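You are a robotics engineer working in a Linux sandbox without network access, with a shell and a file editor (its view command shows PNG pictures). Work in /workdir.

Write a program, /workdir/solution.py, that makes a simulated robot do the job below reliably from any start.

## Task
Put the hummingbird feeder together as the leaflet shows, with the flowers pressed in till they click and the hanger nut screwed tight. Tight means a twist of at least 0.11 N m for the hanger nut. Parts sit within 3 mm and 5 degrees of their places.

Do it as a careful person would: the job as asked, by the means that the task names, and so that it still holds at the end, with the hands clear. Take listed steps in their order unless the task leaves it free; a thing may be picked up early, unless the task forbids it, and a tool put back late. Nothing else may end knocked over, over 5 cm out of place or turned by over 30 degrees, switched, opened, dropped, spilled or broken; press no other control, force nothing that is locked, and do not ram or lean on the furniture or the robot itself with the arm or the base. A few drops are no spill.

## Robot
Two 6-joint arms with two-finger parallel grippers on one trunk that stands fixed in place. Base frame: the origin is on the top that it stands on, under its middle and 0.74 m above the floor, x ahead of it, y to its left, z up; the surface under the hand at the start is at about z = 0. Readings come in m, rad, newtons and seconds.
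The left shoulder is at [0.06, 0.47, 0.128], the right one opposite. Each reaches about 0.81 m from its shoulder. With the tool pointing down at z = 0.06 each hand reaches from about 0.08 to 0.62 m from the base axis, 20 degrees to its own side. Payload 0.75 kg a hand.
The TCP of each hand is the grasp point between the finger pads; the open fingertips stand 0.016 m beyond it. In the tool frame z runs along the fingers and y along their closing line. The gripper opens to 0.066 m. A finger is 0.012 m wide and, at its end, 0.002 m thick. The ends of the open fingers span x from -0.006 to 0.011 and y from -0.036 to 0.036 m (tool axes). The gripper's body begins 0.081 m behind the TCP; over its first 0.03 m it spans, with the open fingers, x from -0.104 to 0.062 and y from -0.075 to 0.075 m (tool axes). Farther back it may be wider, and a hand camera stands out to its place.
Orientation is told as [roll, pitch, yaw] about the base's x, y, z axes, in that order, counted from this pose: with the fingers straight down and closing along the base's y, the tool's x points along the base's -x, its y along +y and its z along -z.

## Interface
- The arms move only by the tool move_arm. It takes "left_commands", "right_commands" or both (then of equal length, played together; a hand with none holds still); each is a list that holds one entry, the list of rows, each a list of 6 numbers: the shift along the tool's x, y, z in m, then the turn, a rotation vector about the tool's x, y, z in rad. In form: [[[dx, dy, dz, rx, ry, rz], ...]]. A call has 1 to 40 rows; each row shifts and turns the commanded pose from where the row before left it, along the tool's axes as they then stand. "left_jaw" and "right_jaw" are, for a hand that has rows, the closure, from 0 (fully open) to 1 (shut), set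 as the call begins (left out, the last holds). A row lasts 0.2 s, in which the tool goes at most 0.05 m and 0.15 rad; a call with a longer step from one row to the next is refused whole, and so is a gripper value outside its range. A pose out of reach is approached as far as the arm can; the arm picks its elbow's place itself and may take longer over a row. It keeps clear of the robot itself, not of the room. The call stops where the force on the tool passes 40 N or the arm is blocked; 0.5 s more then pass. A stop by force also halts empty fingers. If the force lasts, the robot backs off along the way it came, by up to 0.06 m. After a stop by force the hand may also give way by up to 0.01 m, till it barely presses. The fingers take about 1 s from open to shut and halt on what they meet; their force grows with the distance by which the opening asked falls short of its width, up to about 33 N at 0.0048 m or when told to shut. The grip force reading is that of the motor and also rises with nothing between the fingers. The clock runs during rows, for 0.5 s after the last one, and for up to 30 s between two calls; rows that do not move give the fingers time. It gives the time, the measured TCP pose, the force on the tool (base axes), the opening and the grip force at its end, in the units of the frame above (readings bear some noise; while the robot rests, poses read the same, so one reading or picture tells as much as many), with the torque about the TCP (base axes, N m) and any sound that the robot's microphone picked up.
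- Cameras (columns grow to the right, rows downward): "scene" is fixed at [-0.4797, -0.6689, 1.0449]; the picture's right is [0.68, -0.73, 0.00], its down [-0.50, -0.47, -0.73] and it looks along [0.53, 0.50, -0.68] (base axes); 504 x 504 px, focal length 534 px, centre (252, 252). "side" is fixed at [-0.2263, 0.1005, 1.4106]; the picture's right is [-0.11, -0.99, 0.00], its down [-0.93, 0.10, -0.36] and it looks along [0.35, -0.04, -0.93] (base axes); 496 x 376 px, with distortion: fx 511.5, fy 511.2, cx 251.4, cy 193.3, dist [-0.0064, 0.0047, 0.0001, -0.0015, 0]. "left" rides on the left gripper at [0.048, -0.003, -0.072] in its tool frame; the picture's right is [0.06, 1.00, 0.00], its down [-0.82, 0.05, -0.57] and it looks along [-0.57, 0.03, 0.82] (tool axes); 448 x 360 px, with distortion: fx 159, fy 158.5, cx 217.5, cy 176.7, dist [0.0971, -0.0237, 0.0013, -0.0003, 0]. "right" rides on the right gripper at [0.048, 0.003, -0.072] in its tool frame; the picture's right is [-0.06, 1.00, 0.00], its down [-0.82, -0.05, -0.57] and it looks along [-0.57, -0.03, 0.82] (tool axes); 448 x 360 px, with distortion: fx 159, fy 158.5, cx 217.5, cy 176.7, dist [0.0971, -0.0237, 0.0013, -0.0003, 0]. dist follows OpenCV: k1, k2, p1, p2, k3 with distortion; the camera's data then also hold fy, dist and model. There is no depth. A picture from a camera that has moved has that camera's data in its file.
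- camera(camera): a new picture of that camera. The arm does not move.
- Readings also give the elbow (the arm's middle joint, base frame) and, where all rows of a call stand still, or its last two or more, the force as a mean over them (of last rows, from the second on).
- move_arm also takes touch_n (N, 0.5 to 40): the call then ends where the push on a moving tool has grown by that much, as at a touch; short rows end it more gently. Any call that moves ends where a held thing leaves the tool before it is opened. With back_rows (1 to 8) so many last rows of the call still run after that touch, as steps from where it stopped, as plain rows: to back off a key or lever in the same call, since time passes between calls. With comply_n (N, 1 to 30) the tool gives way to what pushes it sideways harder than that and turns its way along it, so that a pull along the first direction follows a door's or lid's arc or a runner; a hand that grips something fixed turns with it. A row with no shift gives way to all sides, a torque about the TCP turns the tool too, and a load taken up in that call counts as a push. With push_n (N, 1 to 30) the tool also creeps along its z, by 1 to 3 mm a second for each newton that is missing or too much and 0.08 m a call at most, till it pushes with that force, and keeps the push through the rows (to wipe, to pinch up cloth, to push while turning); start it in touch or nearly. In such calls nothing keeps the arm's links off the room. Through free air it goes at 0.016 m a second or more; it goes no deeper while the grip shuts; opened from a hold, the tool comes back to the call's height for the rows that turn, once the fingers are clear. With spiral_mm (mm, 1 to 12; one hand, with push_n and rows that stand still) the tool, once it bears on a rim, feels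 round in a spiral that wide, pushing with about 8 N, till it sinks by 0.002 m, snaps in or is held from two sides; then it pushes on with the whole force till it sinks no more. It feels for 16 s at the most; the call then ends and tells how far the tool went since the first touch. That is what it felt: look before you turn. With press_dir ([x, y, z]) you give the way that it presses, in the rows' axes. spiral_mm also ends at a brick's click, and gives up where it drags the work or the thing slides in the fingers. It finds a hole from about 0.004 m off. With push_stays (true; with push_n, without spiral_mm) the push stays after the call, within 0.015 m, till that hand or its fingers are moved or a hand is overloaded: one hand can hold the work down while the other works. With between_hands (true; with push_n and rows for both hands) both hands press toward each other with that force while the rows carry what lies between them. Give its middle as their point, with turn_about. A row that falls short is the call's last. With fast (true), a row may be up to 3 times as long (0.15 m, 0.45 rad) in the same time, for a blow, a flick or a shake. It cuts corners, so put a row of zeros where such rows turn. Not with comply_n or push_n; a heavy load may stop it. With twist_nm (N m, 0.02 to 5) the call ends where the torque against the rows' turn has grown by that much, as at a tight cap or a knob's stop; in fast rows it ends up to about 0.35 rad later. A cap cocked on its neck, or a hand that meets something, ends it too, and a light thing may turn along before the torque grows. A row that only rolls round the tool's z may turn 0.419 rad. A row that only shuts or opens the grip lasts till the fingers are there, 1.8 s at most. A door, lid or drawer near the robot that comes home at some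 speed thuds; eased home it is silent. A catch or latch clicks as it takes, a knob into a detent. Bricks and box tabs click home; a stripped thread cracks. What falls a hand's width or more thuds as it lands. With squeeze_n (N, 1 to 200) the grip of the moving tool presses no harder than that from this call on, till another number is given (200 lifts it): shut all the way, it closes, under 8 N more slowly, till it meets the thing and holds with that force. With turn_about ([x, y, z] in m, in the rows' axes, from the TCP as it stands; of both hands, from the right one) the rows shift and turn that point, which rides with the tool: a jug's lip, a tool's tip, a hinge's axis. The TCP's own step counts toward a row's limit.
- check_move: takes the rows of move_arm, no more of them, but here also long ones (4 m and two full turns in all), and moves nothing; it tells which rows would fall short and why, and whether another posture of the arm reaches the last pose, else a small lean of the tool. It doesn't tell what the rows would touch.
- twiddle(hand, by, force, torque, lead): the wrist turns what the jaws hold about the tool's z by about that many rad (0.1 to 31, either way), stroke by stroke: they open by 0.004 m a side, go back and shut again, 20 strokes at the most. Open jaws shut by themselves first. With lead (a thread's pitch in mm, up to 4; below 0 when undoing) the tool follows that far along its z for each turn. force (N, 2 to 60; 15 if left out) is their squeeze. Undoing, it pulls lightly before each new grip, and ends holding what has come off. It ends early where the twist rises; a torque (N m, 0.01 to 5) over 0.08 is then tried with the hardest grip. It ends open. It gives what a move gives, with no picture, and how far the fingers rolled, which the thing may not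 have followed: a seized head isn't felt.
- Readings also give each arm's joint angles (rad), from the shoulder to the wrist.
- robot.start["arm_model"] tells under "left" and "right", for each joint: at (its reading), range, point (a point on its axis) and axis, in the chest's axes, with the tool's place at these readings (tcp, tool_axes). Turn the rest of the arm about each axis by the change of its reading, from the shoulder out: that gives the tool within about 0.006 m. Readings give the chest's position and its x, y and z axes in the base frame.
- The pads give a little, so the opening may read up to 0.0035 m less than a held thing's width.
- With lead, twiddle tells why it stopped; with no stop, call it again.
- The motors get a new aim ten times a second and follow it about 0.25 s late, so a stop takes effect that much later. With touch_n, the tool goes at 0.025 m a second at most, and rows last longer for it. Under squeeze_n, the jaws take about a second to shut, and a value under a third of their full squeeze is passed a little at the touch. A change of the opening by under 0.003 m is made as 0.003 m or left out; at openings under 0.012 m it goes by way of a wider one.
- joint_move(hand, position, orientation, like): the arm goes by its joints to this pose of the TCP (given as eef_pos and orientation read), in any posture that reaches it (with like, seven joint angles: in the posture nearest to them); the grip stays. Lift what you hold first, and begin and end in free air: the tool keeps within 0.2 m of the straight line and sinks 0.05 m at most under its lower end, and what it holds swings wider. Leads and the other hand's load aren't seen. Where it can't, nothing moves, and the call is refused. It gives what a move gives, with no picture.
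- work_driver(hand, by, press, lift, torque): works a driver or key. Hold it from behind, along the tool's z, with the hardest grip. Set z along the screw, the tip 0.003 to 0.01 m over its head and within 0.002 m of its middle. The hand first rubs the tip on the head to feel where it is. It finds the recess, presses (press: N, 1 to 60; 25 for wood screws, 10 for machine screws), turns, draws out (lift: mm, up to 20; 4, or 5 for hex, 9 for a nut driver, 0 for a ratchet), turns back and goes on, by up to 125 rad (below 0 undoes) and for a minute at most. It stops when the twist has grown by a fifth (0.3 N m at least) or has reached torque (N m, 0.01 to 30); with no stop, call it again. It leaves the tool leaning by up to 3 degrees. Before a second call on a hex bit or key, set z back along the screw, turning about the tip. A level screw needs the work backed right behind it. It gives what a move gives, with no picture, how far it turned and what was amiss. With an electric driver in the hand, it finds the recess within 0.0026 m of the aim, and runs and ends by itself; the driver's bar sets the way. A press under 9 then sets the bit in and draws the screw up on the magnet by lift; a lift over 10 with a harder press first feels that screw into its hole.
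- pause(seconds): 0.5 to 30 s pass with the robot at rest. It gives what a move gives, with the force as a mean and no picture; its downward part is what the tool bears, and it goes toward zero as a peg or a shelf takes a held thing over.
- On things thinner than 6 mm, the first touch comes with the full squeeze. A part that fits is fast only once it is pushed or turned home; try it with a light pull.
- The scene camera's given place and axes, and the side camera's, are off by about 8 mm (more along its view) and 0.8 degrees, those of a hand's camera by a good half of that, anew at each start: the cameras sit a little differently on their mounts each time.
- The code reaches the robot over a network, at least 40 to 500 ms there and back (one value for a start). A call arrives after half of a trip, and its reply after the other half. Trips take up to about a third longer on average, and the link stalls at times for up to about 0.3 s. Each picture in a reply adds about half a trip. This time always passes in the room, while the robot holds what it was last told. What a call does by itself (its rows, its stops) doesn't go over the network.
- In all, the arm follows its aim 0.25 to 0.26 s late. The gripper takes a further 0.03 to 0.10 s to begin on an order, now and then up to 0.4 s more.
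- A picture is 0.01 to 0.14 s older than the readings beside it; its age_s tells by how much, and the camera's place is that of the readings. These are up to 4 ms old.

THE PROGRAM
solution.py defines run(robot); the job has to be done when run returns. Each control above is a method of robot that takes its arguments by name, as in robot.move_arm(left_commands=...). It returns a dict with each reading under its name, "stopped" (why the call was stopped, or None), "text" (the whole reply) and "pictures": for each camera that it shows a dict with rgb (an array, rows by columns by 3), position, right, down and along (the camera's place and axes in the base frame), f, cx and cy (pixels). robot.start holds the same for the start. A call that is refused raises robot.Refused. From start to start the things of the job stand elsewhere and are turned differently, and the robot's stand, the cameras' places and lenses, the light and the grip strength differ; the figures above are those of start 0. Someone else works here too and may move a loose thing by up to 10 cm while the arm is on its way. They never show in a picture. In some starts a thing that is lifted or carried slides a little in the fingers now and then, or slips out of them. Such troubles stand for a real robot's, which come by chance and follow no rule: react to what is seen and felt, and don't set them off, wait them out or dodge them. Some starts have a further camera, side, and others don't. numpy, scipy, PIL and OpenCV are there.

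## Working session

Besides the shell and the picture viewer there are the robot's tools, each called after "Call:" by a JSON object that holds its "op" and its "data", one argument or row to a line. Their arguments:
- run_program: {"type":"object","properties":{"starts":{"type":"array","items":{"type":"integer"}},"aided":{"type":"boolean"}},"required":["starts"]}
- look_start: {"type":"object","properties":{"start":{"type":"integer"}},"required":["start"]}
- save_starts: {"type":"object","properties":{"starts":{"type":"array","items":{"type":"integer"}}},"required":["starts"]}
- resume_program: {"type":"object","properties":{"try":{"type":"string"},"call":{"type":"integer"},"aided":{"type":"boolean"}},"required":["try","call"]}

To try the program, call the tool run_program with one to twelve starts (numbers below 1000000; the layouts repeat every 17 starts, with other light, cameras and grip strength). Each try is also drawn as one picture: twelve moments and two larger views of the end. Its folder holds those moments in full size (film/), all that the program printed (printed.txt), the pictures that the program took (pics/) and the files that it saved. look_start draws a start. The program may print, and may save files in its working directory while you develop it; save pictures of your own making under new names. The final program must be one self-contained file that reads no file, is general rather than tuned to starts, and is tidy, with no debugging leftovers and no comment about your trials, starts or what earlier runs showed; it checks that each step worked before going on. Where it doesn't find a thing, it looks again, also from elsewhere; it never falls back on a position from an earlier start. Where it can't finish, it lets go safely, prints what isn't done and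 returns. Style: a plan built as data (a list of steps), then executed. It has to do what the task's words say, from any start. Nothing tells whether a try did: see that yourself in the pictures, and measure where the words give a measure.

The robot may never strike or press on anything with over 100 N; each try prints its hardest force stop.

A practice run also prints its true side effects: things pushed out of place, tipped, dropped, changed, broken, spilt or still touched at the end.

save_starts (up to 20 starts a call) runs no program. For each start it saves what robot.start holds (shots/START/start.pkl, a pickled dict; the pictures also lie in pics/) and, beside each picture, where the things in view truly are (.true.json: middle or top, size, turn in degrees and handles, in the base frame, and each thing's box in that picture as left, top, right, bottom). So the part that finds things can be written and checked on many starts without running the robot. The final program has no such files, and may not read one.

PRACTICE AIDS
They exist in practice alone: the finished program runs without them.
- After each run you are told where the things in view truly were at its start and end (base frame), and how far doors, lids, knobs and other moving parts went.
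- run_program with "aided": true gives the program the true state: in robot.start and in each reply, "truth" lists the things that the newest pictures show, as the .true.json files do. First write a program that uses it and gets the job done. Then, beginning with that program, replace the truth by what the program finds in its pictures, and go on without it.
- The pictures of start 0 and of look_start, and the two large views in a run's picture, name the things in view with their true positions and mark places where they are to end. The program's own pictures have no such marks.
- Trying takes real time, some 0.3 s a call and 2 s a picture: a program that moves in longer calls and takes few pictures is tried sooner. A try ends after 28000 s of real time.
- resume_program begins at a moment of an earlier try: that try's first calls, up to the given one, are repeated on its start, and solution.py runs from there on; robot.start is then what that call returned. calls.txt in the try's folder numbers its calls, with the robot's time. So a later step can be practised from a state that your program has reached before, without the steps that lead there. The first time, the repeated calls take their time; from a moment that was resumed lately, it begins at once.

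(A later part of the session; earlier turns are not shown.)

```bash
cd /workdir/dev; cat src/00_head.py src/29_shapes_head.py src/30_shapes_core.py src/31_shapes.py src/75_survey.py src/90_plan.py; cat exp/flip.py
```

```text
"""Assembles a hummingbird feeder with two arms and their hand cameras.

Models of the parts are fitted to the hand cameras' pictures. One Kalman filter holds the parts' poses together with
the arms' errors, so every look also calibrates the arms. Grasps and paths are searched for against that model.
"""

from dataclasses import dataclass
from itertools import combinations, product
from typing import Callable

import cv2
import numpy as np
from scipy.sparse.csgraph import dijkstra
from scipy.spatial.distance import cdist
from scipy.spatial.transform import Rotation

# ---------------------------------------------------------------- the parts

FIFTH = 2 * np.pi / 5
RED, YELLOW, GREEN, BLUE, WHITE, CLEAR, BRASS, MIRROR = range(8)
PALE, GOLDEN = {BLUE, WHITE, CLEAR}, {YELLOW, BRASS}
OUTLINE, HOLE, STEP, CREASE = range(4)
GRID, GRID_REACH = 0.5 * MM, 0.08


class Shape:
    """A part as a union of solids of revolution about its z, with round marks and straight bars; sizes are in mm."""

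    def __init__(self, colour, solids, marks=(), bars=(), loose=(), rests=(), five=False):
        self.colour, self.five = colour, five
        faces, corners = [], []
        for centre, profile, hue in solids:
            profile = np.array(profile, float) * MM
            first = len(faces)
            for k, a in enumerate(profile):
                faces.append((*np.multiply(centre, MM), *a, *profile[(k + 1) % len(profile)], hue))
                corners.append((first + (k - 1) % len(profile), first + k))
        faces, self.corners = np.array(faces), np.array(corners)
        self.centre, self.a, self.b, self.hue = faces[:, :2], faces[:, 2:4], faces[:, 4:6], faces[:, 6].astype(int)
        self.length = np.linalg.norm(self.b - self.a, axis=1)
        self.run = unit(self.b - self.a)
        self.normal = self.run[:, ::-1] * [1, -1]
        self.marks, self.bars = marks, np.array(bars, float).reshape(-1, 7) * MM
        self.loose = np.array(loose, float).reshape(-1, 2) * MM
        self.rests = [turn(1, tilt * DEG) @ turn(2, FIFTH / 2 * (tilt > 0)) for tilt in rests]
        swept = [np.array(profile, float) * MM + np.outer([r > 0 for r, _ in profile], [np.linalg.norm(centre) * MM, 0])
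                 for centre, profile, _ in solids] + [self.loose] * (len(loose) > 0)
        self.radius, self.height = np.concatenate(swept).max(0)
        self.middle = UP * min(self.height / 2, 0.045)
        around = heading(np.arange(20) * np.pi / 10)
        rims = [np.r_[c, z] + r * around for c, (r, z) in zip(self.centre, self.a)]
        self.hull = np.concatenate(rims + [UP * z + r * around for r, z in self.loose])
        self.size = np.linalg.norm(self.hull - self.middle, axis=1).max()
        cells = int((self.height + 2 * GRID_REACH) / GRID), int((self.radius + GRID_REACH) / GRID)
        inside = np.zeros(cells, np.uint8)
        for profile in swept:
            cv2.fillPoly(inside, [np.int32(np.round((profile + [0, GRID_REACH]) / GRID))], 1)
        self.field = GRID * np.subtract(*(cv2.distanceTransform(m, cv2.DIST_L2, 0) for m in (1 - inside, inside)))

    def distance(self, X):
        """Signed distance of points from the part, as if it were spun about its axis."""
        row = np.clip((X[..., 2] + GRID_REACH) / GRID + 0.5, 0, len(self.field) - 1).astype(int)
        column = np.minimum(np.hypot(X[..., 0], X[..., 1]) / GRID + 0.5, self.field.shape[1] - 1).astype(int)
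        return self.field[row, column]

    def resting(self, place, R, floor=0.0):
        """The pose in which the part, turned by R, lies on a level floor with its middle over a place."""
        return pose(np.r_[place[:2] - (R @ self.middle)[:2], floor - (self.hull @ R[2]).min()], R)

    def settled(self, R):
        """How the part comes to rest when it is let go on a floor turned by R."""
        rest = min(self.rests[:3], key=lambda rest: abs(np.arccos(rest[2, 2]) - angle_between(R[:, 2], UP)))
        return swing(R[:, 2], turn(2, azimuth(R[:, 2])) @ rest[:, 2]) @ R

    def cast(self, eye, rays):
        """Distance along each unit ray from the eye to the surface (inf for a miss)."""
        o = eye[:2] - self.centre
        nr, nz = self.normal.T
        h, dz = (self.normal * self.a).sum(1) - nz * eye[2], rays[:, 2:]
        A = nr ** 2 * (1 - dz ** 2) - (nz * dz) ** 2
        B = nr ** 2 * (rays[:, :2] @ o.T) + h * nz * dz
        D = B * B - A * (nr ** 2 * (o ** 2).sum(1) - h * h)
        root = np.sqrt(np.maximum(D, 0))
        A = np.where(np.abs(A) < 1e-12, 1e-12, A)
        best = np.full(len(rays), np.inf)
        for t in ((-B - root) / A, (-B + root) / A):
            r = np.hypot(o[:, 0] + t * rays[:, :1], o[:, 1] + t * rays[:, 1:2]) - self.a[:, 0]
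            z = eye[2] + t * dz - self.a[:, 1]
            along = r * self.run[:, 0] + z * self.run[:, 1]
            hit = (t > 0) & (along >= 0) & (along <= self.length) & (np.abs(r * nr + z * nz) < 2e-5)
            best = np.minimum(best, np.where(hit, t, np.inf).min(1))
        return best

    def edges(self, eye, focal):
        """Edge points in view from the eye: place, outward direction, kind, hue and whether they show the spin."""
        pixel = np.linalg.norm(eye - self.middle) / focal
        spacing = max(2 * pixel, self.radius / 22)
        found = []

        def circle(centre, r, z):
            count = int(np.clip(2 * np.pi * r / spacing, 12, 140))
            out = heading(np.arange(count) * 2 * np.pi / count)
            return np.r_[centre, z] + out * r, out

        def add(P, tangent, hint, kind, hue, centre):
            rows = np.empty((len(P), 12))
            rows[:, :3], rows[:, 3:6], rows[:, 6:9] = P, tangent, hint
            rows[:, 9], rows[:, 10:] = kind, (hue, np.any(centre))
            found.append(rows)

        for i, j in self.corners:
            (r, z), n, m = self.a[j], self.normal[i], self.normal[j]
            if r == 0 or n[0] * m[1] - n[1] * m[0] <= 0:
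                continue
            P, out = circle(self.centre[j], r, z)
            back = unit(eye - P)
            front = [(out * back).sum(1) * v[0] + back[:, 2] * v[1] for v in (n, m)]
            contour = (front[0] > 0) != (front[1] > 0)
            keep = contour | ((np.minimum(*front) > 0.25) & (n @ m < 0.3))
            add(P[keep], out[keep][:, [1, 0, 2]] * [-1, 1, 0], out[keep] * (n + m)[0] + UP * (n + m)[1],
                np.where(contour, STEP, CREASE)[keep], self.hue[j], self.centre[j])
        for j in np.nonzero((self.normal[:, 0] > 0.05) & (self.length > 2 * pixel))[0]:
            o, (nr, nz) = eye[:2] - self.centre[j], self.normal[j]
            cosine = (nr * self.a[j, 0] - nz * (eye[2] - self.a[j, 1])) / (nr * np.linalg.norm(o) + 1e-9)
            count = int(self.length[j] / spacing) + 1
            rz = self.a[j] + np.outer((np.arange(count) + 0.5) / count, self.b[j] - self.a[j])
            for sign in (-1, 1) if abs(cosine) < 1 else ():
                out = heading(azimuth(o) + sign * np.arccos(cosine))
                add(np.r_[self.centre[j], 0] + rz[:, :1] * out + rz[:, 1:] * UP,
                    self.run[j, 0] * out + self.run[j, 1] * UP, nr * out + nz * UP, STEP, self.hue[j], self.centre[j])
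        for centre, r, z, kind, hue in self.marks:
            P, out = circle(np.multiply(centre, MM), r * MM, z * MM)
            if unit(eye - P.mean(0))[2] * (1 if z else -1) > 0.3 and r * MM > 1.2 * pixel:
                add(P, out[:, [1, 0, 2]] * [-1, 1, 0], out, kind, hue, centre)
        for bar in self.bars:
            P = np.linspace(bar[:3], bar[3:6], 4)
            side = unit(np.cross(bar[3:6] - bar[:3], P - eye))
            for sign in (-1, 1):
                add(P + sign * side * bar[6], bar[3:6] - bar[:3], sign * side, STEP, self.colour, True)
        found = np.concatenate(found)
        P, (kind, hue, spun) = found[:, :3], found[:, 9:].T.astype(int)
        side = unit(np.cross(found[:, 3:6], P - eye))
        side *= np.where((side * found[:, 6:9]).sum(1) < 0, -1, 1)[:, None]
        depth = np.linalg.norm(P - eye, axis=1)
        near, far = (self.cast(eye, unit(P + side * (depth * px / focal)[:, None] - eye)) for px in (0.3, 2.0))
        seen = (near > depth - 1.5 * MM) & (far > depth - 3 * MM - 3 * pixel)
        if len(self.loose):
            to_loop = UP * self.loose[:, 1].mean() - eye
            seen &= np.linalg.norm(np.cross(unit(P - eye), to_loop), axis=1) > self.loose[:, 0].max()
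        kind = np.where((kind == STEP) & np.isinf(far), OUTLINE, kind)
        return P[seen], side[seen], kind[seen], hue[seen], spun[seen] > 0


def hoop(radius, z, thickness):
    """Profile of a round wire bent to a ring."""
    steps = (np.arange(12) + 0.5) * np.pi / 6
    return np.c_[radius + 1.02 * thickness * np.cos(steps), z + 1.02 * thickness * np.sin(steps)]


def fivefold(radius):
    return [radius * heading(k * FIFTH)[:2] for k in range(5)]


AXIS = (0, 0)
NUT_BODY = [(0, 0), (13.8, 0), (13.9, 15.6), (12, 18.5), (0, 18.5)]
SHAPES = {
    'basin': Shape(RED, [
        (AXIS, [(0, 0), (66, 0), (67.4, 2.5), (67.7, 27.2), (64, 27), (64, 4), (7.7, 4), (7.7, 20), (5.5, 23),
                (0, 23)], RED),
        (AXIS, hoop(89.8, 17.1, 3.1), RED),
        (AXIS, [(0, 23), (2.8, 23), (2.8, 193.6), (2, 194.8), (0, 194.8)], BRASS)],
        bars=[(*a, 17.2, *b, 17.2, 2.9) for a, b in zip(fivefold(71), fivefold(84))], rests=[0], five=True),
    'cover': Shape(RED, [
        (AXIS, [(3.85, 7.3), (58, 7.3), (58, 0), (63, 0), (63, 7.3), (68.7, 7.3), (68.5, 12.5), (28.1, 13),
                (27.8, 26.6), (26.2, 27), (26.2, 13), (3.85, 13)], RED)],
        marks=[(c, 4.25, 13, HOLE, RED) for c in fivefold(48)] + [(AXIS, 3.85, 13, HOLE, RED)],
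        rests=[0, 180], five=True),
    'tube': Shape(CLEAR, [(AXIS, [(22, 0), (24.7, 0), (25.1, 85.2), (22, 85.2)], CLEAR)], rests=[0, 90]),
    'stopper': Shape(WHITE, [(AXIS, [(3.65, 0), (21.5, 0), (21.5, 7.5), (27, 7.5), (27.05, 17), (3.65, 17)], WHITE)],
                     marks=[(AXIS, 3.65, z, HOLE, WHITE) for z in (0, 17)], rests=[0, 180]),
    'shade': Shape(GREEN, [
        (AXIS, [(3.65, 7), (12, 7), (12, 15), (75.1, 0.6), (75.1, 3.1), (45, 13.6), (13.6, 21.5), (13.7, 41.1),
                (3.65, 41.1)], GREEN)],
        marks=[(AXIS, 3.65, 41.1, HOLE, GREEN)], rests=[0]),
    'moat': Shape(BLUE, [
        (AXIS, [(3.65, 0), (21.2, 0), (21.9, 19.3), (19, 19.3), (19, 3), (7.4, 3), (7.7, 22.1), (3.65, 22.1)], BLUE)],
        marks=[(AXIS, 3.65, 22.1, HOLE, BLUE)], rests=[0, 90, 180]),
    'flower': Shape(YELLOW, [(c, [(0, 16.4), (5.65, 16.4), (5.78, 24.6), (0, 24.6)], YELLOW) for c in fivefold(8)] + [
        (AXIS, [(0, 0), (2.5, 0), (3.6, 1.8), (3.6, 11.8), (8, 11.8), (8.1, 16.6), (5, 24.5), (0, 24.5)], YELLOW)],
        marks=[(AXIS, 4.7, 25, OUTLINE, WHITE)], rests=[0, 60, 180, 90], five=True),
    'nut': Shape(BRASS, [(AXIS, NUT_BODY, BRASS)], loose=[(0, 18), (7, 20), (10, 27), (7, 35), (0, 37)],
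                 rests=[90, 0, 119]),
}
# Off the table the nut mirrors what is round it, so that only its edges tell.
SHINY_NUT = Shape(MIRROR, [(AXIS, NUT_BODY, MIRROR)], marks=[(AXIS, *rim, OUTLINE, MIRROR) for rim in NUT_BODY[2:4]],
                  loose=[(0, 21), (5, 24), (5, 31), (0, 34)])
PLATE = 0.013
RACK, LEAFLET, LEAFLET_LEAN = (0.056, 0.226, 0.022), (0.193, 0.42, 0.265), 23 * DEG
COLLAR = Shape(RED, [(AXIS, [(26.2, 0), (28.6, 0), (28.6, 27), (26.2, 27)], RED)])
# ---------------------------------------------------------------- looking round

# Poses of the right hand (x, y, z in m; yaw, pitch, roll in degrees), mirrored for the left.
SURVEY = [(0.30, -0.10, 0.27, 25, 0, 0), (0.24, -0.13, 0.26, 150, 10, 15), (0.17, -0.27, 0.24, 185, 5, -10),
          (0.27, -0.43, 0.24, 95, 20, 25), (0.40, -0.40, 0.25, 15, 0, -20), (0.42, -0.27, 0.27, -60, 25, 20),
          (0.30, -0.22, 0.25, -95, 30, 0), (0.33, -0.24, 0.25, 40, -10, 20)]
CELL = 0.003


def survey_joints(rig):
    side = 1 if rig.hand == 'right' else -1
    x, y, z, yaw, pitch, roll = np.array(SURVEY).T
    R = turn(2, side * yaw * DEG) @ turn(0, side * roll * DEG) @ tool_axes(0, pitch * DEG)
    return solve_joints(rig.shoulder, pose(np.c_[x, side * y, z], R))


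def level_grid(low, high, step, z=0.0):
    return np.stack(np.meshgrid(*(np.arange(a, b, step) for a, b in zip(low, high)), [z], indexing='ij'), -1)[:, :, 0]


def paper(picture):
    return ramp(picture.pale, 0, 0.2)


def pale_wood(picture):
    return (paper(picture) * ramp(picture.light, -0.4, 0) + ramp(picture.light, 0.05, 0.5)) / 2


def top_view(world, views, z, likeness):
    """The points of a level plane, and how like some stuff they look where neither a part nor the robot stands."""
    P = level_grid(TABLE_LOW, TABLE_HIGH, CELL, z)
    total, weights = np.zeros((2,) + P.shape[:2])
    for camera, picture in views:
        C = apply(inv(camera), P)
        uv = picture.lens.project(C)
        weight = picture.free(uv) / (C * C).sum(-1)
        total, weights = total + weight * sample(np.float32(likeness(picture)), uv), weights + weight
    posts = [(np.zeros(3), 0.07)] + [(rig.shoulder, 0.11) for rig in world.rigs.values()]
    for place, radius in [(thing.place(), thing.shape.radius + 0.006) for thing in world.known()] + posts:
        total[np.linalg.norm((P - place)[..., :2], axis=-1) < radius] = 0
    return P, np.float32(total / (weights + 1e-9))


def best_patch(P, pale, size, yaws, open_behind=False):
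    """The pose at which a pale rectangle stands out best from what is round it, and how well it does."""
    offsets, found = level_grid([-0.252] * 2, [0.2535] * 2, CELL), []
    for yaw in yaws:
        X = offsets @ turn(2, yaw)
        beyond = np.abs(X[..., :2]) - np.array(size[:2]) / 2
        out = beyond.max(-1)
        inside, ring = out < 0, (out > 0.004) & (out < 0.022) & ~(open_behind & (X[..., 0] > 0))
        sides, ends = ring & (beyond[..., 1] < 0), ring & (beyond[..., 0] < 0)
        kernel = inside / inside.sum() - 0.75 * sides / sides.sum() - 0.25 * ends / ends.sum()
        score = cv2.filter2D(pale, -1, np.float32(kernel), borderType=cv2.BORDER_CONSTANT)
        found.append((score.max(), pose(P.reshape(-1, 3)[score.argmax()] * [1, 1, 0], turn(2, yaw))))
    return max(found, key=lambda item: item[0])


def find_fixtures(world, views):
    """Finds the leaflet by its foot and the rack by its top."""
    world.fixtures.clear()
    P, pale = top_view(world, views, 0.0, paper)
    score, T = best_patch(P, pale, (0.03, LEAFLET[1]), np.arange(-40, 41, 1.5) * DEG, open_behind=True)
    if score > 0.15:
        world.fixtures['leaflet'] = Fixture(T @ pose([LEAFLET[0] / 2 - 0.015, 0, 0]), *LEAFLET, LEAFLET_LEAN)
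    P, pale = top_view(world, views, RACK[2], pale_wood)
    pale[(np.abs(P[..., 1]) > 0.54) | (P[..., 0] > 0.62) | (P[..., 0] < 0.03)] = 0
    for fixture in world.fixtures.values():
        pale[fixture.distance(P) < 0.03] = 0
    score, T = best_patch(P, pale, RACK, np.arange(-90, 90, 2) * DEG)
    if score > 0.15:
        world.fixtures['rack'] = Fixture(T, *RACK)


def review(world, shots):
    """Goes through the pictures again with the arms' errors as they are now known, and finds the fixtures in them."""
    views = []
    for rig, data in shots:
        picture = world.observe(rig, data)
        views.append((rig.camera(), picture))
    find_fixtures(world, views)


def forget_drawings(world):
    """Forgets parts that seem to lie under the leaflet, since they are only drawn on it; true if there were any."""
    leaflet = world.fixtures.get('leaflet')
    drawings = [thing for thing in world.known() if leaflet and leaflet.distance(thing.place()) < 0.03]
    for thing in drawings:
        thing.forget()
    return bool(drawings)
# ---------------------------------------------------------------- the plan

@dataclass
class Step:
    """Something to do, and a test of whether it is done; with no test, it is done once it has gone through."""
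    name: str
    do: Callable
    done: Callable = None
    tries: int = 8
    needed: bool = True


def stacking(kind, name):
    return Step(name, lambda job: job.stack(kind), lambda job: job.world[kind].done)


PLAN = [
    Step('find the parts', Job.look_round, tries=2),
    stacking('cover', 'put the cover on the basin'),
    *[Step(f'press in flower {k} of 5', Job.plant, lambda job, k=k: job.planted() >= k) for k in range(1, 6)],
    stacking('tube', 'put the tube into the collar'),
    stacking('stopper', 'put the stopper into the tube'),
    stacking('shade', 'put the rain shade on'),
    Step('move the feeder within reach from above', Job.make_room, tries=2, needed=False),
    stacking('moat', 'put the ant moat on'),
    Step('screw the hanger nut tight', Job.screw, lambda job: job.world['nut'].done),
    Step('look the feeder over', Job.inspect, tries=2, needed=False),
]


def attempt(action, *arguments):
    """Whether an action goes through without a setback; a fit that breaks down counts as one."""
    try:
        action(*arguments)
    except (Setback, ValueError) as setback:
        print(f'Setback: {setback}')
        return False
    return True


def carry_out(job, step):
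    job.start_afresh()
    for _ in range(step.tries):
        through = attempt(step.do, job)
        if not through:
            any(attempt(job.recover) for _ in range(3))
        if step.done(job) if step.done else through:
            return True
    return False


def run(robot):
    job = Job(robot)
    for k, step in enumerate(PLAN):
        if not carry_out(job, step) and step.needed:
            attempt(job.clear_hands)
            print('Not done:', '; '.join(left.name for left in PLAN[k:] if left.needed))
            return
    astray = [thing.kind for thing in job.world.things if not (thing.sure if thing.kind == 'basin' else seated(thing))]
    print(f'Not seen in place: {", ".join(astray)}' if astray else 'The feeder is put together.')

def flip(job):
    W = job.world; st = W['stopper']
    seats = [Seat(spun(st.shape.resting(spot, turn(2, s) @ turn(1, 104 * DEG))), LIFT, False) for spot in free_spots(W, st, 5) for s in SPINS[::5]]
    seat = max(seats, key=lambda seat: best_pick(W, st, seat)[0])
    arm, target = job.grip(st, seat); job.lift(arm, st)
    job.put_down(arm, st, job.carry(arm, st, seat))
    note('FLIPPED', tell(st), true_of(st)); print('flipped', true_of(st))
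    W.lose(st, [])
    for far in (0.17, 0.24, 0.32):
        for arm in job.views(st.place(), far, 4): note('VIEW', far, tell(st), true_of(st))
PLAN[:] = [PLAN[0], PLAN[1], PLAN[7], Step('flip', flip, tries=2, needed=False), PLAN[8], PLAN[9]]
PLAN[-1].tries = 1
```

```bash
cd /workdir/dev; cat src/80_grasps.py
```

```text
# ---------------------------------------------------------------- choosing grasps

SPINS, LEANS = np.arange(30) * 12 * DEG, np.arange(-30, 30) * 6 * DEG
SKEWS = np.array([0, 12, -12, 24, -24, 40, -40, 65, -65, 90]) * DEG
STAND_OFF, LIFT = 0.045, 0.045
ROD_TOP, THREAD = SHAPES['basin'].height, 0.018
NUT_HOME, PITCH = 0.182, 0.001
EASY = 2.45
HOPELESS = 2.2  # the distaste at which a posture isn't tried again


@dataclass
class Fit:
    """How a part is gripped and fitted, in m along its axis: the height of the grip, of its seat and of its bore's
    mouth, and how deep it plugs into the part below. In degrees: the hand's leans from that axis, and the tilt at
    which the part is set down halfway when it has to be turned over."""
    grip: float
    width: float
    seat: float = 0.0
    mouth: float = 0.0
    plug: float = 0.0
    leans: tuple = (-56, 48)
    halfway: float = 90


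FITS = {
    'basin': Fit(0.187, 0.005),
    'cover': Fit(0.023, 0.056, seat=0.0199, mouth=0.0073, plug=0.0073, leans=(-50, 50)),
    'flower': Fit(0.0222, 0.0255, seat=0.0009, plug=0.012, leans=(-120, 120), halfway=84),
    'tube': Fit(0.062, 0.05, seat=0.0315, plug=0.015),
    'stopper': Fit(0.012, 0.054, seat=0.1092, plug=0.0075, halfway=78),
    'shade': Fit(0.033, 0.0273, seat=0.119, mouth=0.007, leans=(-50, 50)),
    'moat': Fit(0.012, 0.0435, seat=0.16),
    'nut': Fit(0.01, 0.0277, seat=0.1878, plug=0.007, leans=(-1, 1)),
}


def tilt_of(T):
    return angle_between(axis_of(T), UP)


def squared(thing):
    """A loose part's pose, as upright or upside down as it is meant, or else with its y level; if propped, as it is."""
    T, tilt = thing.world(), tilt_of(thing.world())
    if thing.may_lean:
        return T
    if np.sin(tilt) > 0.4:
        return pose(pos(T), turn(2, azimuth(axis_of(T))) @ turn(1, tilt))
    return pose(pos(T), swing(axis_of(T), UP * np.sign(np.cos(tilt))) @ rot(T))


def gripping(kind, frames, covered=0.0):
    """The tool's poses, by frame of the part and by lean from its axis; the fingertips stay off what it lies on,
    and above the height up to which it is covered."""
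    R = rot(frames)[:, None] @ tool_axes(0, LEANS)
    tools = pose(apply(frames, UP * FITS[kind].grip)[:, None] - R @ (PAD * [kind != 'nut', 1, 1]), R)
    lowest = apply(tools, FINGER_ENDS)[..., 2].min(-1)
    floor = apply(frames, SHAPES[kind].hull)[..., 2].min(-1) + covered
    floor += np.where(floor > 0.01, 0.0028, 0.0015)
    return shifted(tools, UP * np.maximum(floor[:, None] - lowest, 0)[..., None])


def spun(T):
    return T @ pose(R=turn(2, SPINS))


def backed(T, by=STAND_OFF):
    return T @ pose(-UP * by)


def opening_for(kind, play=0.012):
    return min(FITS[kind].width + play, FULL_OPENING)


def widest_opening(space, kind, T):
    """How far the fingers can open for a part on their way to a pose."""
    path = np.array([backed(T, by) for by in (0, 0.015, 0.03)])
    openings = [opening_for(kind, play) for play in (0.022, 0.017)]
    free = (wide for wide in openings if space.room(path, finger_balls(wide), table=False).min() > 0.004)
    return next(free, opening_for(kind))


def rate(space, tools, heights, opening, usable=True, margin=1.0):
    """How good tool poses are to come down to from these heights and to back out of: up to 3, or -inf if they won't do.
    A camera under the fingers sees the work edge on, which counts against a pose."""
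    pitch = np.arctan2(tools[..., 2, 0], -tools[..., 2, 2])
    usable = usable & (np.abs(tools[..., 2, 1]) < 0.35 - 0.2 * margin) & (np.abs(pitch) < (68 - 11 * margin) * DEG)
    merit = np.full(usable.shape, -np.inf)
    T = tools[usable]
    path = np.stack([backed(T), T] + [shifted(T, UP * height) for height in heights], 1)
    q = space.rig.joints_for(path)
    reached = in_range(q, 0.04 * margin - 0.01).all(1) & (np.abs(np.diff(q, axis=1)) < 1.2).all((1, 2))
    reached &= space.rig.distaste(q).max(1) < HOPELESS
    usable[usable], q, path = reached, q[reached], path[reached]
    if len(q):
        body, fingers = space.arm_room(q).min(1), space.room(path, finger_balls(opening), table=False).min(1)
        ease = ramp(np.minimum(q - JOINT_LOW, JOINT_HIGH - q).min(1), 0, [0.3, 0.3, 0.4, 0.2, 0.5, 0.2]).prod(-1)
        merit[usable] = np.where((body > 0.006 * margin) & (fingers > 0.004 * margin),
                                 ramp(body, 0, 0.02) ** 0.5 + ramp(fingers, 0, 0.014) ** 0.5 + ease ** 0.5, -np.inf)
    return merit - 0.6 * ramp(-pitch, 0, 50 * DEG)


@dataclass
class Seat:
    """Poses in which a part may be let go, how far above them it starts to come down, and what counts against each."""
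    frames: np.ndarray
    rise: float
    final: bool = True
    costs: np.ndarray = 0.0

    def rate(self, space, kind, tools, usable=True, margin=1.0):
        heights = np.linspace(0, self.rise, 2 + int(self.rise / 0.035))[1:]
        return rate(space, tools, heights, opening_for(kind), usable, margin)

    def merits(self, world, rig, thing):
        """The merits of putting a part here, by its grasp's spin and lean; the cover keeps its turn to the basin."""
        low, high = np.array(FITS[thing.kind].leans) * DEG
        merit = self.rate(Space(world, rig, [thing], parked=True), thing.kind, gripping(thing.kind, self.frames),
                          (LEANS > low) & (LEANS < high) | (not self.final))
        period = len(SPINS) // 5 if thing.kind == 'cover' and self.final else 1
        return np.tile(merit.reshape(-1, period, len(LEANS)).max(0), (len(SPINS) // period, 1))


@dataclass
class Shift:
    """A move of the whole feeder, hung from its rod: a shift over the table and a turn."""
    by: np.ndarray
    spin: float
    rise = 0.02

    def motions(self, centre, shares):
        return pose(centre + shares * self.by, turn(2, shares[:, 0] * self.spin)) @ pose(-centre)

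    def merits(self, world, rig, basin):
        motions = self.motions(basin.place(), np.linspace(0, 1, 7)[:, None])
        tools = motions[:, None, None] @ gripping('basin', spun(squared(basin)), basin.covered(world))
        smooth = (np.abs(np.diff(rig.joints_for(tools), axis=0)) < 0.9).all((0, -1))
        space = Space(world, rig, basin.with_riders(world), parked=True)
        room = space.room(motions @ basin.world(), filling(basin.shape), table=False)
        free = room.min() > min(room[0] - 0.002, 0.015)
        return rate(space, tools, [self.rise], opening_for('basin'), smooth & free).min(0)


def pick_merits(world, rig, thing, frame):
    """The tool's poses for taking a part that lies in this frame, by spin and lean, and their merits."""
    tools = gripping(thing.kind, spun(frame), thing.covered(world))
    return tools, rate(Space(world, rig, [thing], parked=True), tools, [LIFT], opening_for(thing.kind))


def best_pick(world, thing, seat):
    """The merit, the hand and the tool's pose that take a part to a seat in one go, if any; near at hand is better.
    With no seat the part is only to be got out of a tight spot, askew if need be."""
    best, middle = (-np.inf, None, None), thing.place()
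    for (hand, rig), skew in product(world.rigs.items(), [0] if seat else SKEWS):
        tools, picks = pick_merits(world, rig, thing, pose(middle, turn(2, skew)) @ pose(-middle) @ squared(thing))
        if np.isfinite(picks).any():
            puts = seat.merits(world, rig, thing) if seat else -abs(skew)
            merit = picks + puts - rig.effort(rig.joints_for(backed(tools)))
            if merit.max() > best[0]:
                best = merit.max(), hand, tools[np.unravel_index(merit.argmax(), merit.shape)]
    return best


def free_spots(world, thing, count=10):
    """Roomy places on the table, well apart from each other."""
    P = level_grid([0.1, -0.42], [0.52, 0.43], 0.02, 0.012).reshape(-1, 3)
    space = Space(world, world.rigs['left'], [thing], parked=True)
    room = np.minimum.reduce([space.gap(P + thing.shape.radius * side, table=False) for side in COMPASS])
    spots = []
    for k in np.argsort(-np.minimum(room, 0.05) + 0.05 * np.linalg.norm(P - [0.25, 0, 0], axis=1)):
        if room[k] > 0.018 and all(np.linalg.norm(P[k] - spot) > 0.07 for spot in spots):
            spots.append(P[k])
    return spots[:count]


def best_stopover(world, thing, seat):
    """The first of the fewest seats on the table by which a part gets upright and into a fitting hand, if any."""
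    shape, rigs, ways = thing.shape, world.rigs.values(), [np.eye(3)]
    if not any(np.isfinite(pick_merits(world, rig, thing, squared(thing))[1]).any() for rig in rigs):
        return None
    if tilt_of(thing.world()) > 25 * DEG:
        ways += list(turn(2, SPINS[::5]) @ turn(1, FITS[thing.kind].halfway * DEG))
    stops = [(Seat(spun(shape.resting(spot, R)), LIFT, final=False), shape.resting(spot, shape.settled(R)))
             for spot in free_spots(world, thing) for R in ways]
    picks = np.array([[pick_merits(world, rig, thing, frame)[1].max(0) for rig in rigs]
                      for frame in [squared(thing)] + [s[1] for s in stops]])
    puts = np.array([[end.merits(world, rig, thing).max(0) for rig in rigs] for end in [seat] + [s[0] for s in stops]])
    hop = (picks[:, None] + puts).max((2, 3)) - 8
    onward = hop[1:, 0]
    for _ in range(2):
        onward = np.maximum(onward, (hop[1:, 1:] + onward).max(1, initial=-np.inf))
    total = hop[0, 1:] + onward
    return stops[total.argmax()][0] if np.isfinite(total).any() else None


def seat_of(world, kind):
    """Where a part goes on the feeder."""
    if kind == 'flower':
        cover = world['cover'].world()
        holes = [cover @ pose(np.r_[hole * MM, FITS[kind].seat]) for hole in fivefold(48)]
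        taken = [pos(flower.world()) for flower in world.all_of(kind) if flower.holder is world['cover']]
        free = [T for T in holes if all(np.linalg.norm(pos(T) - p) > 0.02 for p in taken)]
        return Seat(np.concatenate([spun(T) for T in free]), 0.027)
    height = FITS[kind].seat
    return Seat(spun(world['basin'].world() @ pose(UP * height, turn(2, -FIFTH / 4))), ROD_TOP + 0.012 - height)


def seat_under(world, thing):
    """The pose that a held part will have in the seat that it hangs over."""
    frames, T = seat_of(world, thing.kind).frames, thing.world()
    return frames[np.argmin(np.linalg.norm((pos(frames) - pos(T))[:, :2], axis=1) - 0.01 * frames[:, :3, 0] @ T[:3, 0])]


def rims(kind):
    """The heights over its seat at which a part can catch: the rod's tip and shoulder, and the last rim."""
    fit = FITS[kind]
    rod = [ROD_TOP - fit.mouth - fit.seat - less for less in (0, THREAD) if kind not in ('flower', 'tube', 'nut')]
    return rod + [fit.plug] * (fit.plug > 0)


def seated(thing):
    """Whether a part is down in its seat, by what was felt and seen of it."""
    seat = NUT_HOME if thing.kind == 'nut' else FITS[thing.kind].seat
    if not isinstance(thing.holder, Thing):
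        return False
    return abs(pos(thing.local)[2] - seat) < 0.0035 and tilt_of(thing.local) < 6 * DEG


def on_rod(world, thing):
    off_axis = np.linalg.norm((pos(thing.world()) - pos(world['basin'].world()))[:2])
    return off_axis < 0.012 and thing.kind not in ('basin', 'flower')


def landings(world, thing):
    """The holders and the poses on them in which a part that has slipped may have stayed on the feeder."""
    holder = world['cover' if thing.kind == 'flower' else 'basin']
    if thing is holder or np.linalg.norm((thing.place() - holder.place())[:2]) > 0.1:
        return []
    seats = inv(holder.world()) @ seat_of(world, thing.kind).frames[::len(SPINS)]
    return [(holder, shifted(seat, UP * height)) for seat in seats for height in [0] + rims(thing.kind)[-2:]]


def spare_seat(world, thing):
    """Places on the table for a part that is held: upright, or as it hangs in a hand that points more or less down."""
    shape, spots = thing.shape, free_spots(world, thing, 7)
    ways = [np.eye(3), *tool_axes(0, np.arange(-48, 49, 12) * DEG) @ rot(thing.local)]
    frames = np.array([shape.resting(spot, turn(2, spin) @ R)
                       for R in ways for spot in spots for spin in SPINS[::2]]).reshape(-1, 4, 4)
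    tips = apply(frames @ inv(thing.local), FINGER_ENDS)[..., 2].min(-1)
    costs = [4 * angle_between(R[:, 2], shape.settled(R)[:, 2]) + (R[2, 2] < 0.9) for R in ways]
    frames = shifted(frames, UP * np.maximum(0.0015 - tips, 0)[:, None])
    return Seat(frames, LIFT, False, np.repeat(costs, len(frames) // len(ways)))


def view_joints(space, point, far):
    """Free joint angles from which a hand's camera sees a point, at about a distance, over its fingers."""
    rig = space.rig
    R = np.concatenate([tool_axes(SPINS[::2], pitch * DEG) for pitch in (-20, 5, 30)])
    q = rig.joints_for(pose(point - R @ apply(rig.eye(), unit(np.array([0, -0.35, 1])) * far), R))
    q = q[in_range(q, 0.08)]
    return q[space.clearance(q, finger_balls(FULL_OPENING)) > 0.025]


def best_shift(world, thing, enough):
    """A move of the feeder that makes a part and its seat easy to reach, unless their merit is enough as it stands."""
    basin, at, rigs = world['basin'], world['basin'].local, world.rigs.values()

    def ease(shift):
        basin.local = shift.motions(pos(at), np.ones((1, 1)))[0] @ at
        picks = np.array([pick_merits(world, rig, thing, squared(thing))[1].max() for rig in rigs])
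        puts = np.array([seat_of(world, thing.kind).merits(world, rig, thing).max() for rig in rigs])
        basin.local = at
        if not np.isfinite(picks).any():
            return -np.inf
        return (puts - np.clip(2.5 - picks, 0, 0.7) * (thing.kind != 'nut')).max()

    now = ease(Shift(np.zeros(3), 0))
    if now > enough or thing.floor() > 0.018:
        return None
    shifts = [Shift(np.zeros(3), spin * DEG) for spin in (72, -72, 105, -105, 40, -40) if thing.kind == 'flower']
    shifts += [Shift(far * heading(way), 0)
               for far in (0.025, 0.045, 0.07, 0.1, 0.14) for way in np.arange(2, 11) * 30 * DEG]
    best = max(now + 0.2, 0), None
    for shift in shifts:
        merit = ease(shift)
        if merit > best[0] and best_pick(world, basin, shift)[0] > 3.3:
            best = merit, shift
            if merit > EASY + 0.1 * (thing.kind == 'nut'):
                break
    return best[1]
```

```bash
cd /workdir/dev; cat src/70_arm.py; ls ../runs/058_start218 | head; cat ../runs/058_start218/printed.txt; head -c 1500 ../runs/058_start218/calls.txt; cat t106.py
```

```text
# ---------------------------------------------------------------- moving an arm

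USUAL_SAG, USUAL_SLACK = np.array([[0, -11, -10, 0, 0, 0], [7, 8, 9, 4, 5, 7]]) * 1e-3
STIFFNESS, ELBOW = np.array([43, 290, 240, 10, 37, 10]), 2
CARE = np.array([1, 1, 0.6, 0.04, 0.04, 0.02])  # how much shifts and turns of the tool count against each other


class Setback(Exception):
    """A step didn't work out and may be tried again."""


class Arm:
    """Steers one arm in its joints, each of which trails its aim by a friction lag that is learnt on the way."""

    def __init__(self, robot, world, hand):
        self.robot, self.world, self.hand, self.rig = robot, world, hand, world.rigs[hand]
        self.reply, self.aim, self.synced, self.picture = robot.start, self.rig.q.copy(), False, None
        self.sag, self.slack, self.sounds = USUAL_SAG.copy(), USUAL_SLACK.copy(), ''

    @property
    def q(self):
        return self.rig.q

    @property
    def tool(self):
        return self.rig.world()

    @property
    def load(self):
        return next((thing for thing in self.world.known() if thing.holder is self.rig), None)

    def reading(self, name):
        return self.reply[f'{self.hand}_{name}']

    def take(self, reply):
        """Takes in the robot's reply; false if the arm didn't get through its rows."""
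        self.reply, self.rig.play, self.rig.q = reply, np.zeros(6), read_joints(reply, self.hand)
        self.rig.read(read_tool(reply, self.hand))
        self.rig.opening = self.reading('grip_width')
        lines = reply['text'].lower().splitlines()
        self.sounds += ' '.join(line for line in lines if 'sound' in line or 'hear' in line)
        short = 'out of reach' in reply['text']
        if short:
            self.rig.shun(1.5)
        if reply['stopped'] or short:
            self.aim, self.synced = self.q.copy(), False
            return False
        return True

    def send(self, aims, jaw=None, **options):
        """Commands the poses of these joint angles, a row each; false if the robot stopped on the way."""
        for first in range(0, len(aims), 40):
            part = aims[first:first + 40]
            T = linkage(self.rig.shoulder, np.r_[[self.aim], part])[2]
            steps = inv(T[:-1]) @ T[1:]
            options[self.hand + '_commands'] = [np.c_[pos(steps), log_rot(rot(steps))].round(9).tolist()]
            if jaw is not None:
                options[self.hand + '_jaw'] = float(np.clip(jaw, 0, 1))
            try:
                reply = self.robot.move_arm(**options)
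            except self.robot.Refused as refusal:
                raise Setback(f'a move was refused: {refusal}') from None
            self.aim = part[-1].copy()
            if not self.take(reply):
                return False
        return True

    def wait(self, rows=1, **options):
        return self.send(np.tile(self.aim, (rows, 1)), **options)

    def sync(self):
        """Makes the commanded pose known again after a stop, by commanding the present pose outright."""
        q = self.q.copy()
        T = linkage(self.rig.shoulder, q)[2]
        angles = Rotation.from_matrix(rot(T) @ TOOL_DOWN).as_euler('xyz')
        try:
            reply = self.robot.joint_move(hand=self.hand, position=pos(T).tolist(), orientation=angles.tolist(),
                                          like=np.insert(q * mirror(self.hand), 2, 0).tolist())
        except self.robot.Refused:
            return
        self.aim, self.synced = q, True
        self.take(reply)

    def steer(self, targets, lead=1.0, free=True, **options):
        """Leads the joints through these angles, with each aim ahead by the lag for the way that the joint turns.
        A move that isn't free may end on something, and teaches the lags only if it gets down to its end."""
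        lag = np.clip(self.aim - self.q, self.sag - self.slack, self.sag + self.slack)
        way, turned_at, aims = np.zeros(6), self.q.copy(), []
        for target, later in zip(targets, np.r_[targets[1:], targets[-1:]]):
            moving = np.abs(later - turned_at) > 0.0012
            way, turned_at = np.where(moving, np.sign(later - turned_at), way), np.where(moving, later, turned_at)
            aims.append(target + np.where(way != 0, self.sag + way * self.slack * lead, lag))
        done = self.send(subdivide(self.rig.shoulder, self.aim, np.array(aims)), **options)
        if done and (free or np.diff(pos(self.rig.chain(np.array([targets[-1], self.q]))[2])[:, 2]) < 0.0015):
            short = np.clip(targets[-1] - self.q, -0.012, 0.012) * (way != 0)
            self.sag = np.clip(self.sag + 0.4 * short, USUAL_SAG - 0.02, USUAL_SAG + 0.02)
            self.slack = np.clip(self.slack + 0.1 * short * way, 0.4 * USUAL_SLACK, 2 * USUAL_SLACK)
        return done

    def miss(self, goal, point=np.zeros(3)):
        """The shift and the turn that would take a point of the tool to where a goal pose has it."""
        return np.r_[apply(goal, point) - apply(self.tool, point), log_rot(rot(goal) @ rot(self.tool).T)]

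    def near(self, goal, far, angle):
        off = self.miss(goal)
        return np.linalg.norm(off[:3]) < far and np.linalg.norm(off[3:]) < angle

    def correct(self, goal, point, free=True):
        """A small step that takes a point of the tool to its place, with as little motion of the joints as will do.
        The elbow moves in jerks, so it keeps still unless it has more than a jerk to go."""
        points, axes, T = self.rig.chain(self.q)
        J = twists(axes, points - apply(T, point)) * CARE[:, None]
        step = damped(J, self.miss(goal, point) * CARE)
        if abs(step[ELBOW]) < 0.02:
            step = damped(J * (np.arange(6) != ELBOW), self.miss(goal, point) * CARE)
        if not self.steer((self.q + step)[None], lead=0.9, free=free):
            raise Setback(f'the {self.hand} hand met something')

    def settle(self, goal, within, point, tries=3):
        for _ in range(tries):
            if np.linalg.norm(self.miss(goal, point) * CARE) > within:
                self.correct(goal, point)

    def sink(self, level, point, depth):
        """Lowers a point of the tool to a depth under a level pose, in small steps that also correct its drift;
        gives the pose in which something began to bear it, if anything did."""
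        aim = height = lowest = -self.miss(level, point)[2]
        touch, least = self.tool, self.reading('force')[2]
        while height > -depth:
            aim = min(aim, height) - 0.002
            self.correct(shifted(level, UP * aim), point, free=False)
            height, force = -self.miss(level, point)[2], self.reading('force')[2]
            if height < lowest - 0.0007 and height - aim < 0.012:
                lowest, touch, least = height, self.tool, min(least, force)
            elif force > max(4.5, least + 1.5) or height - aim > 0.009:
                return touch
        return None

    def line(self, goal, step=0.012, **options):
        """Moves the tool straight to a pose, about a step a row and gently at the end."""
        T = self.tool
        spin = log_rot(rot(goal) @ rot(T).T)
        share = easing(max(np.linalg.norm(pos(goal) - pos(T)) / step, np.linalg.norm(spin) / 0.1))
        path = pose(pos(T) + share * (pos(goal) - pos(T)), exp_rot(share * spin) @ rot(T))
        targets = self.rig.joints_for(path, self.q)
        room = Space(self.world, self.rig).arm_room(np.r_[[self.q], targets])
        if room.min() < min(room[0], 0) - 0.006:
            raise Setback(f'the {self.hand} arm has no room')
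        return self.steer(targets, **options)

    def press(self, force, point, about=None, aside=0.0):
        """Has a point of the tool push down with a force, and aside with another, by the joints' stiffness about these
        or their own angles."""
        q = self.q if about is None else about
        points, axes, T = self.rig.chain(q)
        give = np.cross(axes, apply(T, point) - points) @ (aside - force * UP) / STIFFNESS
        aim = q + self.sag + give + self.slack * np.clip(give / self.slack, -1, 1)
        return self.send(subdivide(self.rig.shoulder, self.aim, np.linspace(self.aim, aim, 4)[1:]))

    def roll(self, angle):
        """Turns the last joint alone; gives the torque that this joint then bears."""
        turned = self.aim + np.eye(6)[5] * angle
        if not self.send(np.linspace(self.aim, turned, 2 + int(abs(angle) / 0.4))[1:]):
            raise Setback(f'the {self.hand} wrist was stopped')
        return -axis_of(read_tool(self.reply, self.hand)) @ self.reading('ft_torque')

    def open(self, opening=FULL_OPENING):
        for _ in range(4):
            if self.rig.opening < opening - 0.003:
                self.wait(2 + int((opening - self.rig.opening) / 0.015), jaw=1 - opening / FULL_OPENING)

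    def shut(self):
        self.wait(3 + int(self.rig.opening / 0.02), jaw=1)

    def balls(self):
        """The fingers and their load."""
        balls, load = finger_balls(self.rig.opening), self.load
        if load is None:
            return balls
        inside = filling(load.shape)
        return np.r_[balls, np.c_[apply(load.local, inside[:, :3]), inside[:, 3]]]

    def filled(self, kind):
        """Whether the fingers stand as far apart as they do on such a part."""
        return max(FITS[kind].width - 0.006, 0.001) < self.rig.opening < FITS[kind].width + 0.003

    def travel(self, q, **options):
        """Goes round all obstacles to these joint angles."""
        if not self.synced:
            self.sync()
        route = find_route(Space(self.world, self.rig), self.q, q, self.balls())
        if route is None:
            self.rig.shun(1.2, q)
            raise Setback(f'the {self.hand} arm has no free way')
        pace = 0.035 if self.load else 0.05
        for a, b in zip(route, route[1:]):
            share = easing(max(np.linalg.norm((b - a) * JOINT_LEVERS) / pace, np.abs(b - a).max() / 0.14))
            if not self.steer(a + share * (b - a), **options):
                raise Setback(f"the {self.hand} arm didn't get through: {self.reply['stopped'] or 'out of reach'}")

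    def snap(self):
        """A picture from the hand's camera, once the arm is at rest."""
        self.wait()
        data = self.robot.camera(camera=self.hand)['pictures'][self.hand]
        self.rig.note_mount(read_tool(self.reply, self.hand), told_pose(data))
        return data

    def look(self):
        self.picture = self.world.observe(self.rig, self.snap())
        return self.picture


def damped(J, wanted):
    return np.linalg.solve(J.T @ J + 1e-4 * np.eye(6), J.T @ wanted)


def easing(steps):
    """Shares of a way, about so many steps long, that slow down towards its end."""
    pace = np.r_[0.5, np.ones(int(steps)), [0.5, 0.2] if steps > 1 else []]
    return np.cumsum(pace)[:, None] / pace.sum()


def subdivide(shoulder, first, aims):
    """Puts in rows wherever a step would be longer than the robot takes."""
    aims = np.r_[[first], aims]
    T = linkage(shoulder, aims)[2]
    steps = inv(T[:-1]) @ T[1:]
    shifts, angles = np.linalg.norm(pos(steps), axis=1), np.linalg.norm(log_rot(rot(steps)), axis=1)
    counts = 1 + np.maximum(shifts / 0.046, angles / 0.138).astype(int)
    return np.concatenate([np.linspace(a, b, count + 1)[1:] for a, b, count in zip(aims, aims[1:], counts)])


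calls.txt
film
film.png
pics
printed.txt
solution.py
Not done: put the rain shade on; put the ant moat on; screw the hanger nut tight
1 2.4 s move_arm
2 5.5 s move_arm
3 6.7 s joint_move
4 11.3 s move_arm
5 12.4 s joint_move
6 17.3 s move_arm
7 23.9 s move_arm
8 25.0 s move_arm
9 25.4 s camera
10 32.5 s move_arm
11 33.6 s move_arm
12 34.0 s camera
13 39.4 s move_arm
14 40.4 s move_arm
15 40.8 s camera
16 45.1 s move_arm
17 46.2 s move_arm
18 46.5 s camera
19 51.0 s move_arm
20 52.0 s move_arm
21 52.3 s camera
22 57.2 s move_arm
23 58.2 s move_arm
24 58.5 s camera
25 62.2 s move_arm
26 63.3 s move_arm
27 63.6 s camera
28 68.7 s move_arm
29 69.7 s move_arm
30 70.0 s camera
31 74.3 s move_arm
32 81.0 s move_arm
33 82.0 s move_arm
34 82.3 s camera
35 88.5 s move_arm
36 89.6 s move_arm
37 90.0 s camera
38 95.3 s move_arm
39 96.4 s move_arm
40 96.7 s camera
41 101.1 s move_arm
42 102.1 s move_arm
43 102.5 s camera
44 107.2 s move_arm
45 108.2 s move_arm
46 108.5 s camera
47 113.0 s move_arm
48 114.1 s move_arm
49 114.5 s camera
50 117.9 s move_arm
51 119.0 s move_arm
52 119.4 s camera
53 124.3 s move_arm
54 125.5 s move_arm
55 125.8 s camera
56 130.5 s move_arm
57 139.7 s move_arm
58 140.8 s move_arm
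59 141.3 s camera
60 143.9 s move_arm
61 145.7 s move_arm
62 147.9 s move_arm
63 150.2 s move_arm
64 151.3 s move_arm
65 151.6 s camera
66 155.0 s move_arm
67 156.1 s move_arm
68 156.4 s camera
69 160.4 s move_arm
70 162.2 s move_arm
71 163.3 s move_arm
72 163.6 s camera
73 165.5 s move_arm
74 166.6 s move_arm
75 167.6 s move_arm
76 168.8 s move_arm
77 169.8 s move_arm
78 170.9 s move_arm
79 172.1 s move_arm
80 173.2from sn import *
import json,sys
run='059_start218'
ns=calls(run)
W,_,_,_=snap(run,[n for n in ns if n<397][-1])
L,S=run_data(run)
def load(f):
    d=json.load(open(f[:-3]+'json')); d['rgb']=cv2.imread(f)[...,::-1].copy(); return d
# the failed try from its beginning: survey only
start=pickle.load(open('/workdir/runs/%s/log.pkl'%run,'rb')) if 0 else None
st=W['stopper']; print(tell(st))
place=st.place()
for f in sorted(glob.glob('/workdir/runs/058_start218/pics/*t.png')):
    name=f.split('/')[-1][:-4]; n=int(name[:3]); hand=name[4:]
    if n>461: break
    d=load(f); rig=W.rigs[hand]
    try:
        tool=told_pose(d)@inv(rig.mount); rig.q=solve_joints(rig.shoulder,tool)
    except Exception as e: print(name,e); continue
    rig.play=np.zeros(6)
    c=apply(inv(rig.camera()),place); uv=rig.lens.project(c)
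    if c[2]<0.05 or not rig.lens.inside(uv,10) or np.linalg.norm(c)>0.55: continue
    pic=Picture(d['rgb'],rig.lens,rig.camera()); cam=rig.camera(); axes=np.kron(np.eye(2),rot(cam).T); out=[]
    for R in st.shape.rests:
        prior=axes@st.at_rest(R,0.3*st.shape.radius,0.05)@axes.T+spread(1.5*MM,0.015)
        m=Match(pic,st.shape,inv(cam)@st.shape.resting(place,R,0),prior+W.doubt(rig,place),[]).fit()
        out.append('sup %.2f fill %.2f view %.2f z %.1f'%(m.support,m.filled(),m.view,1e3*apply(cam@m.pose,st.shape.middle)[2]))
    print(name,'%.2f'%np.linalg.norm(c),'elev %.0f'%(np.arcsin(unit(pos(cam)-place)[2])/DEG),' | '.join(out))
```

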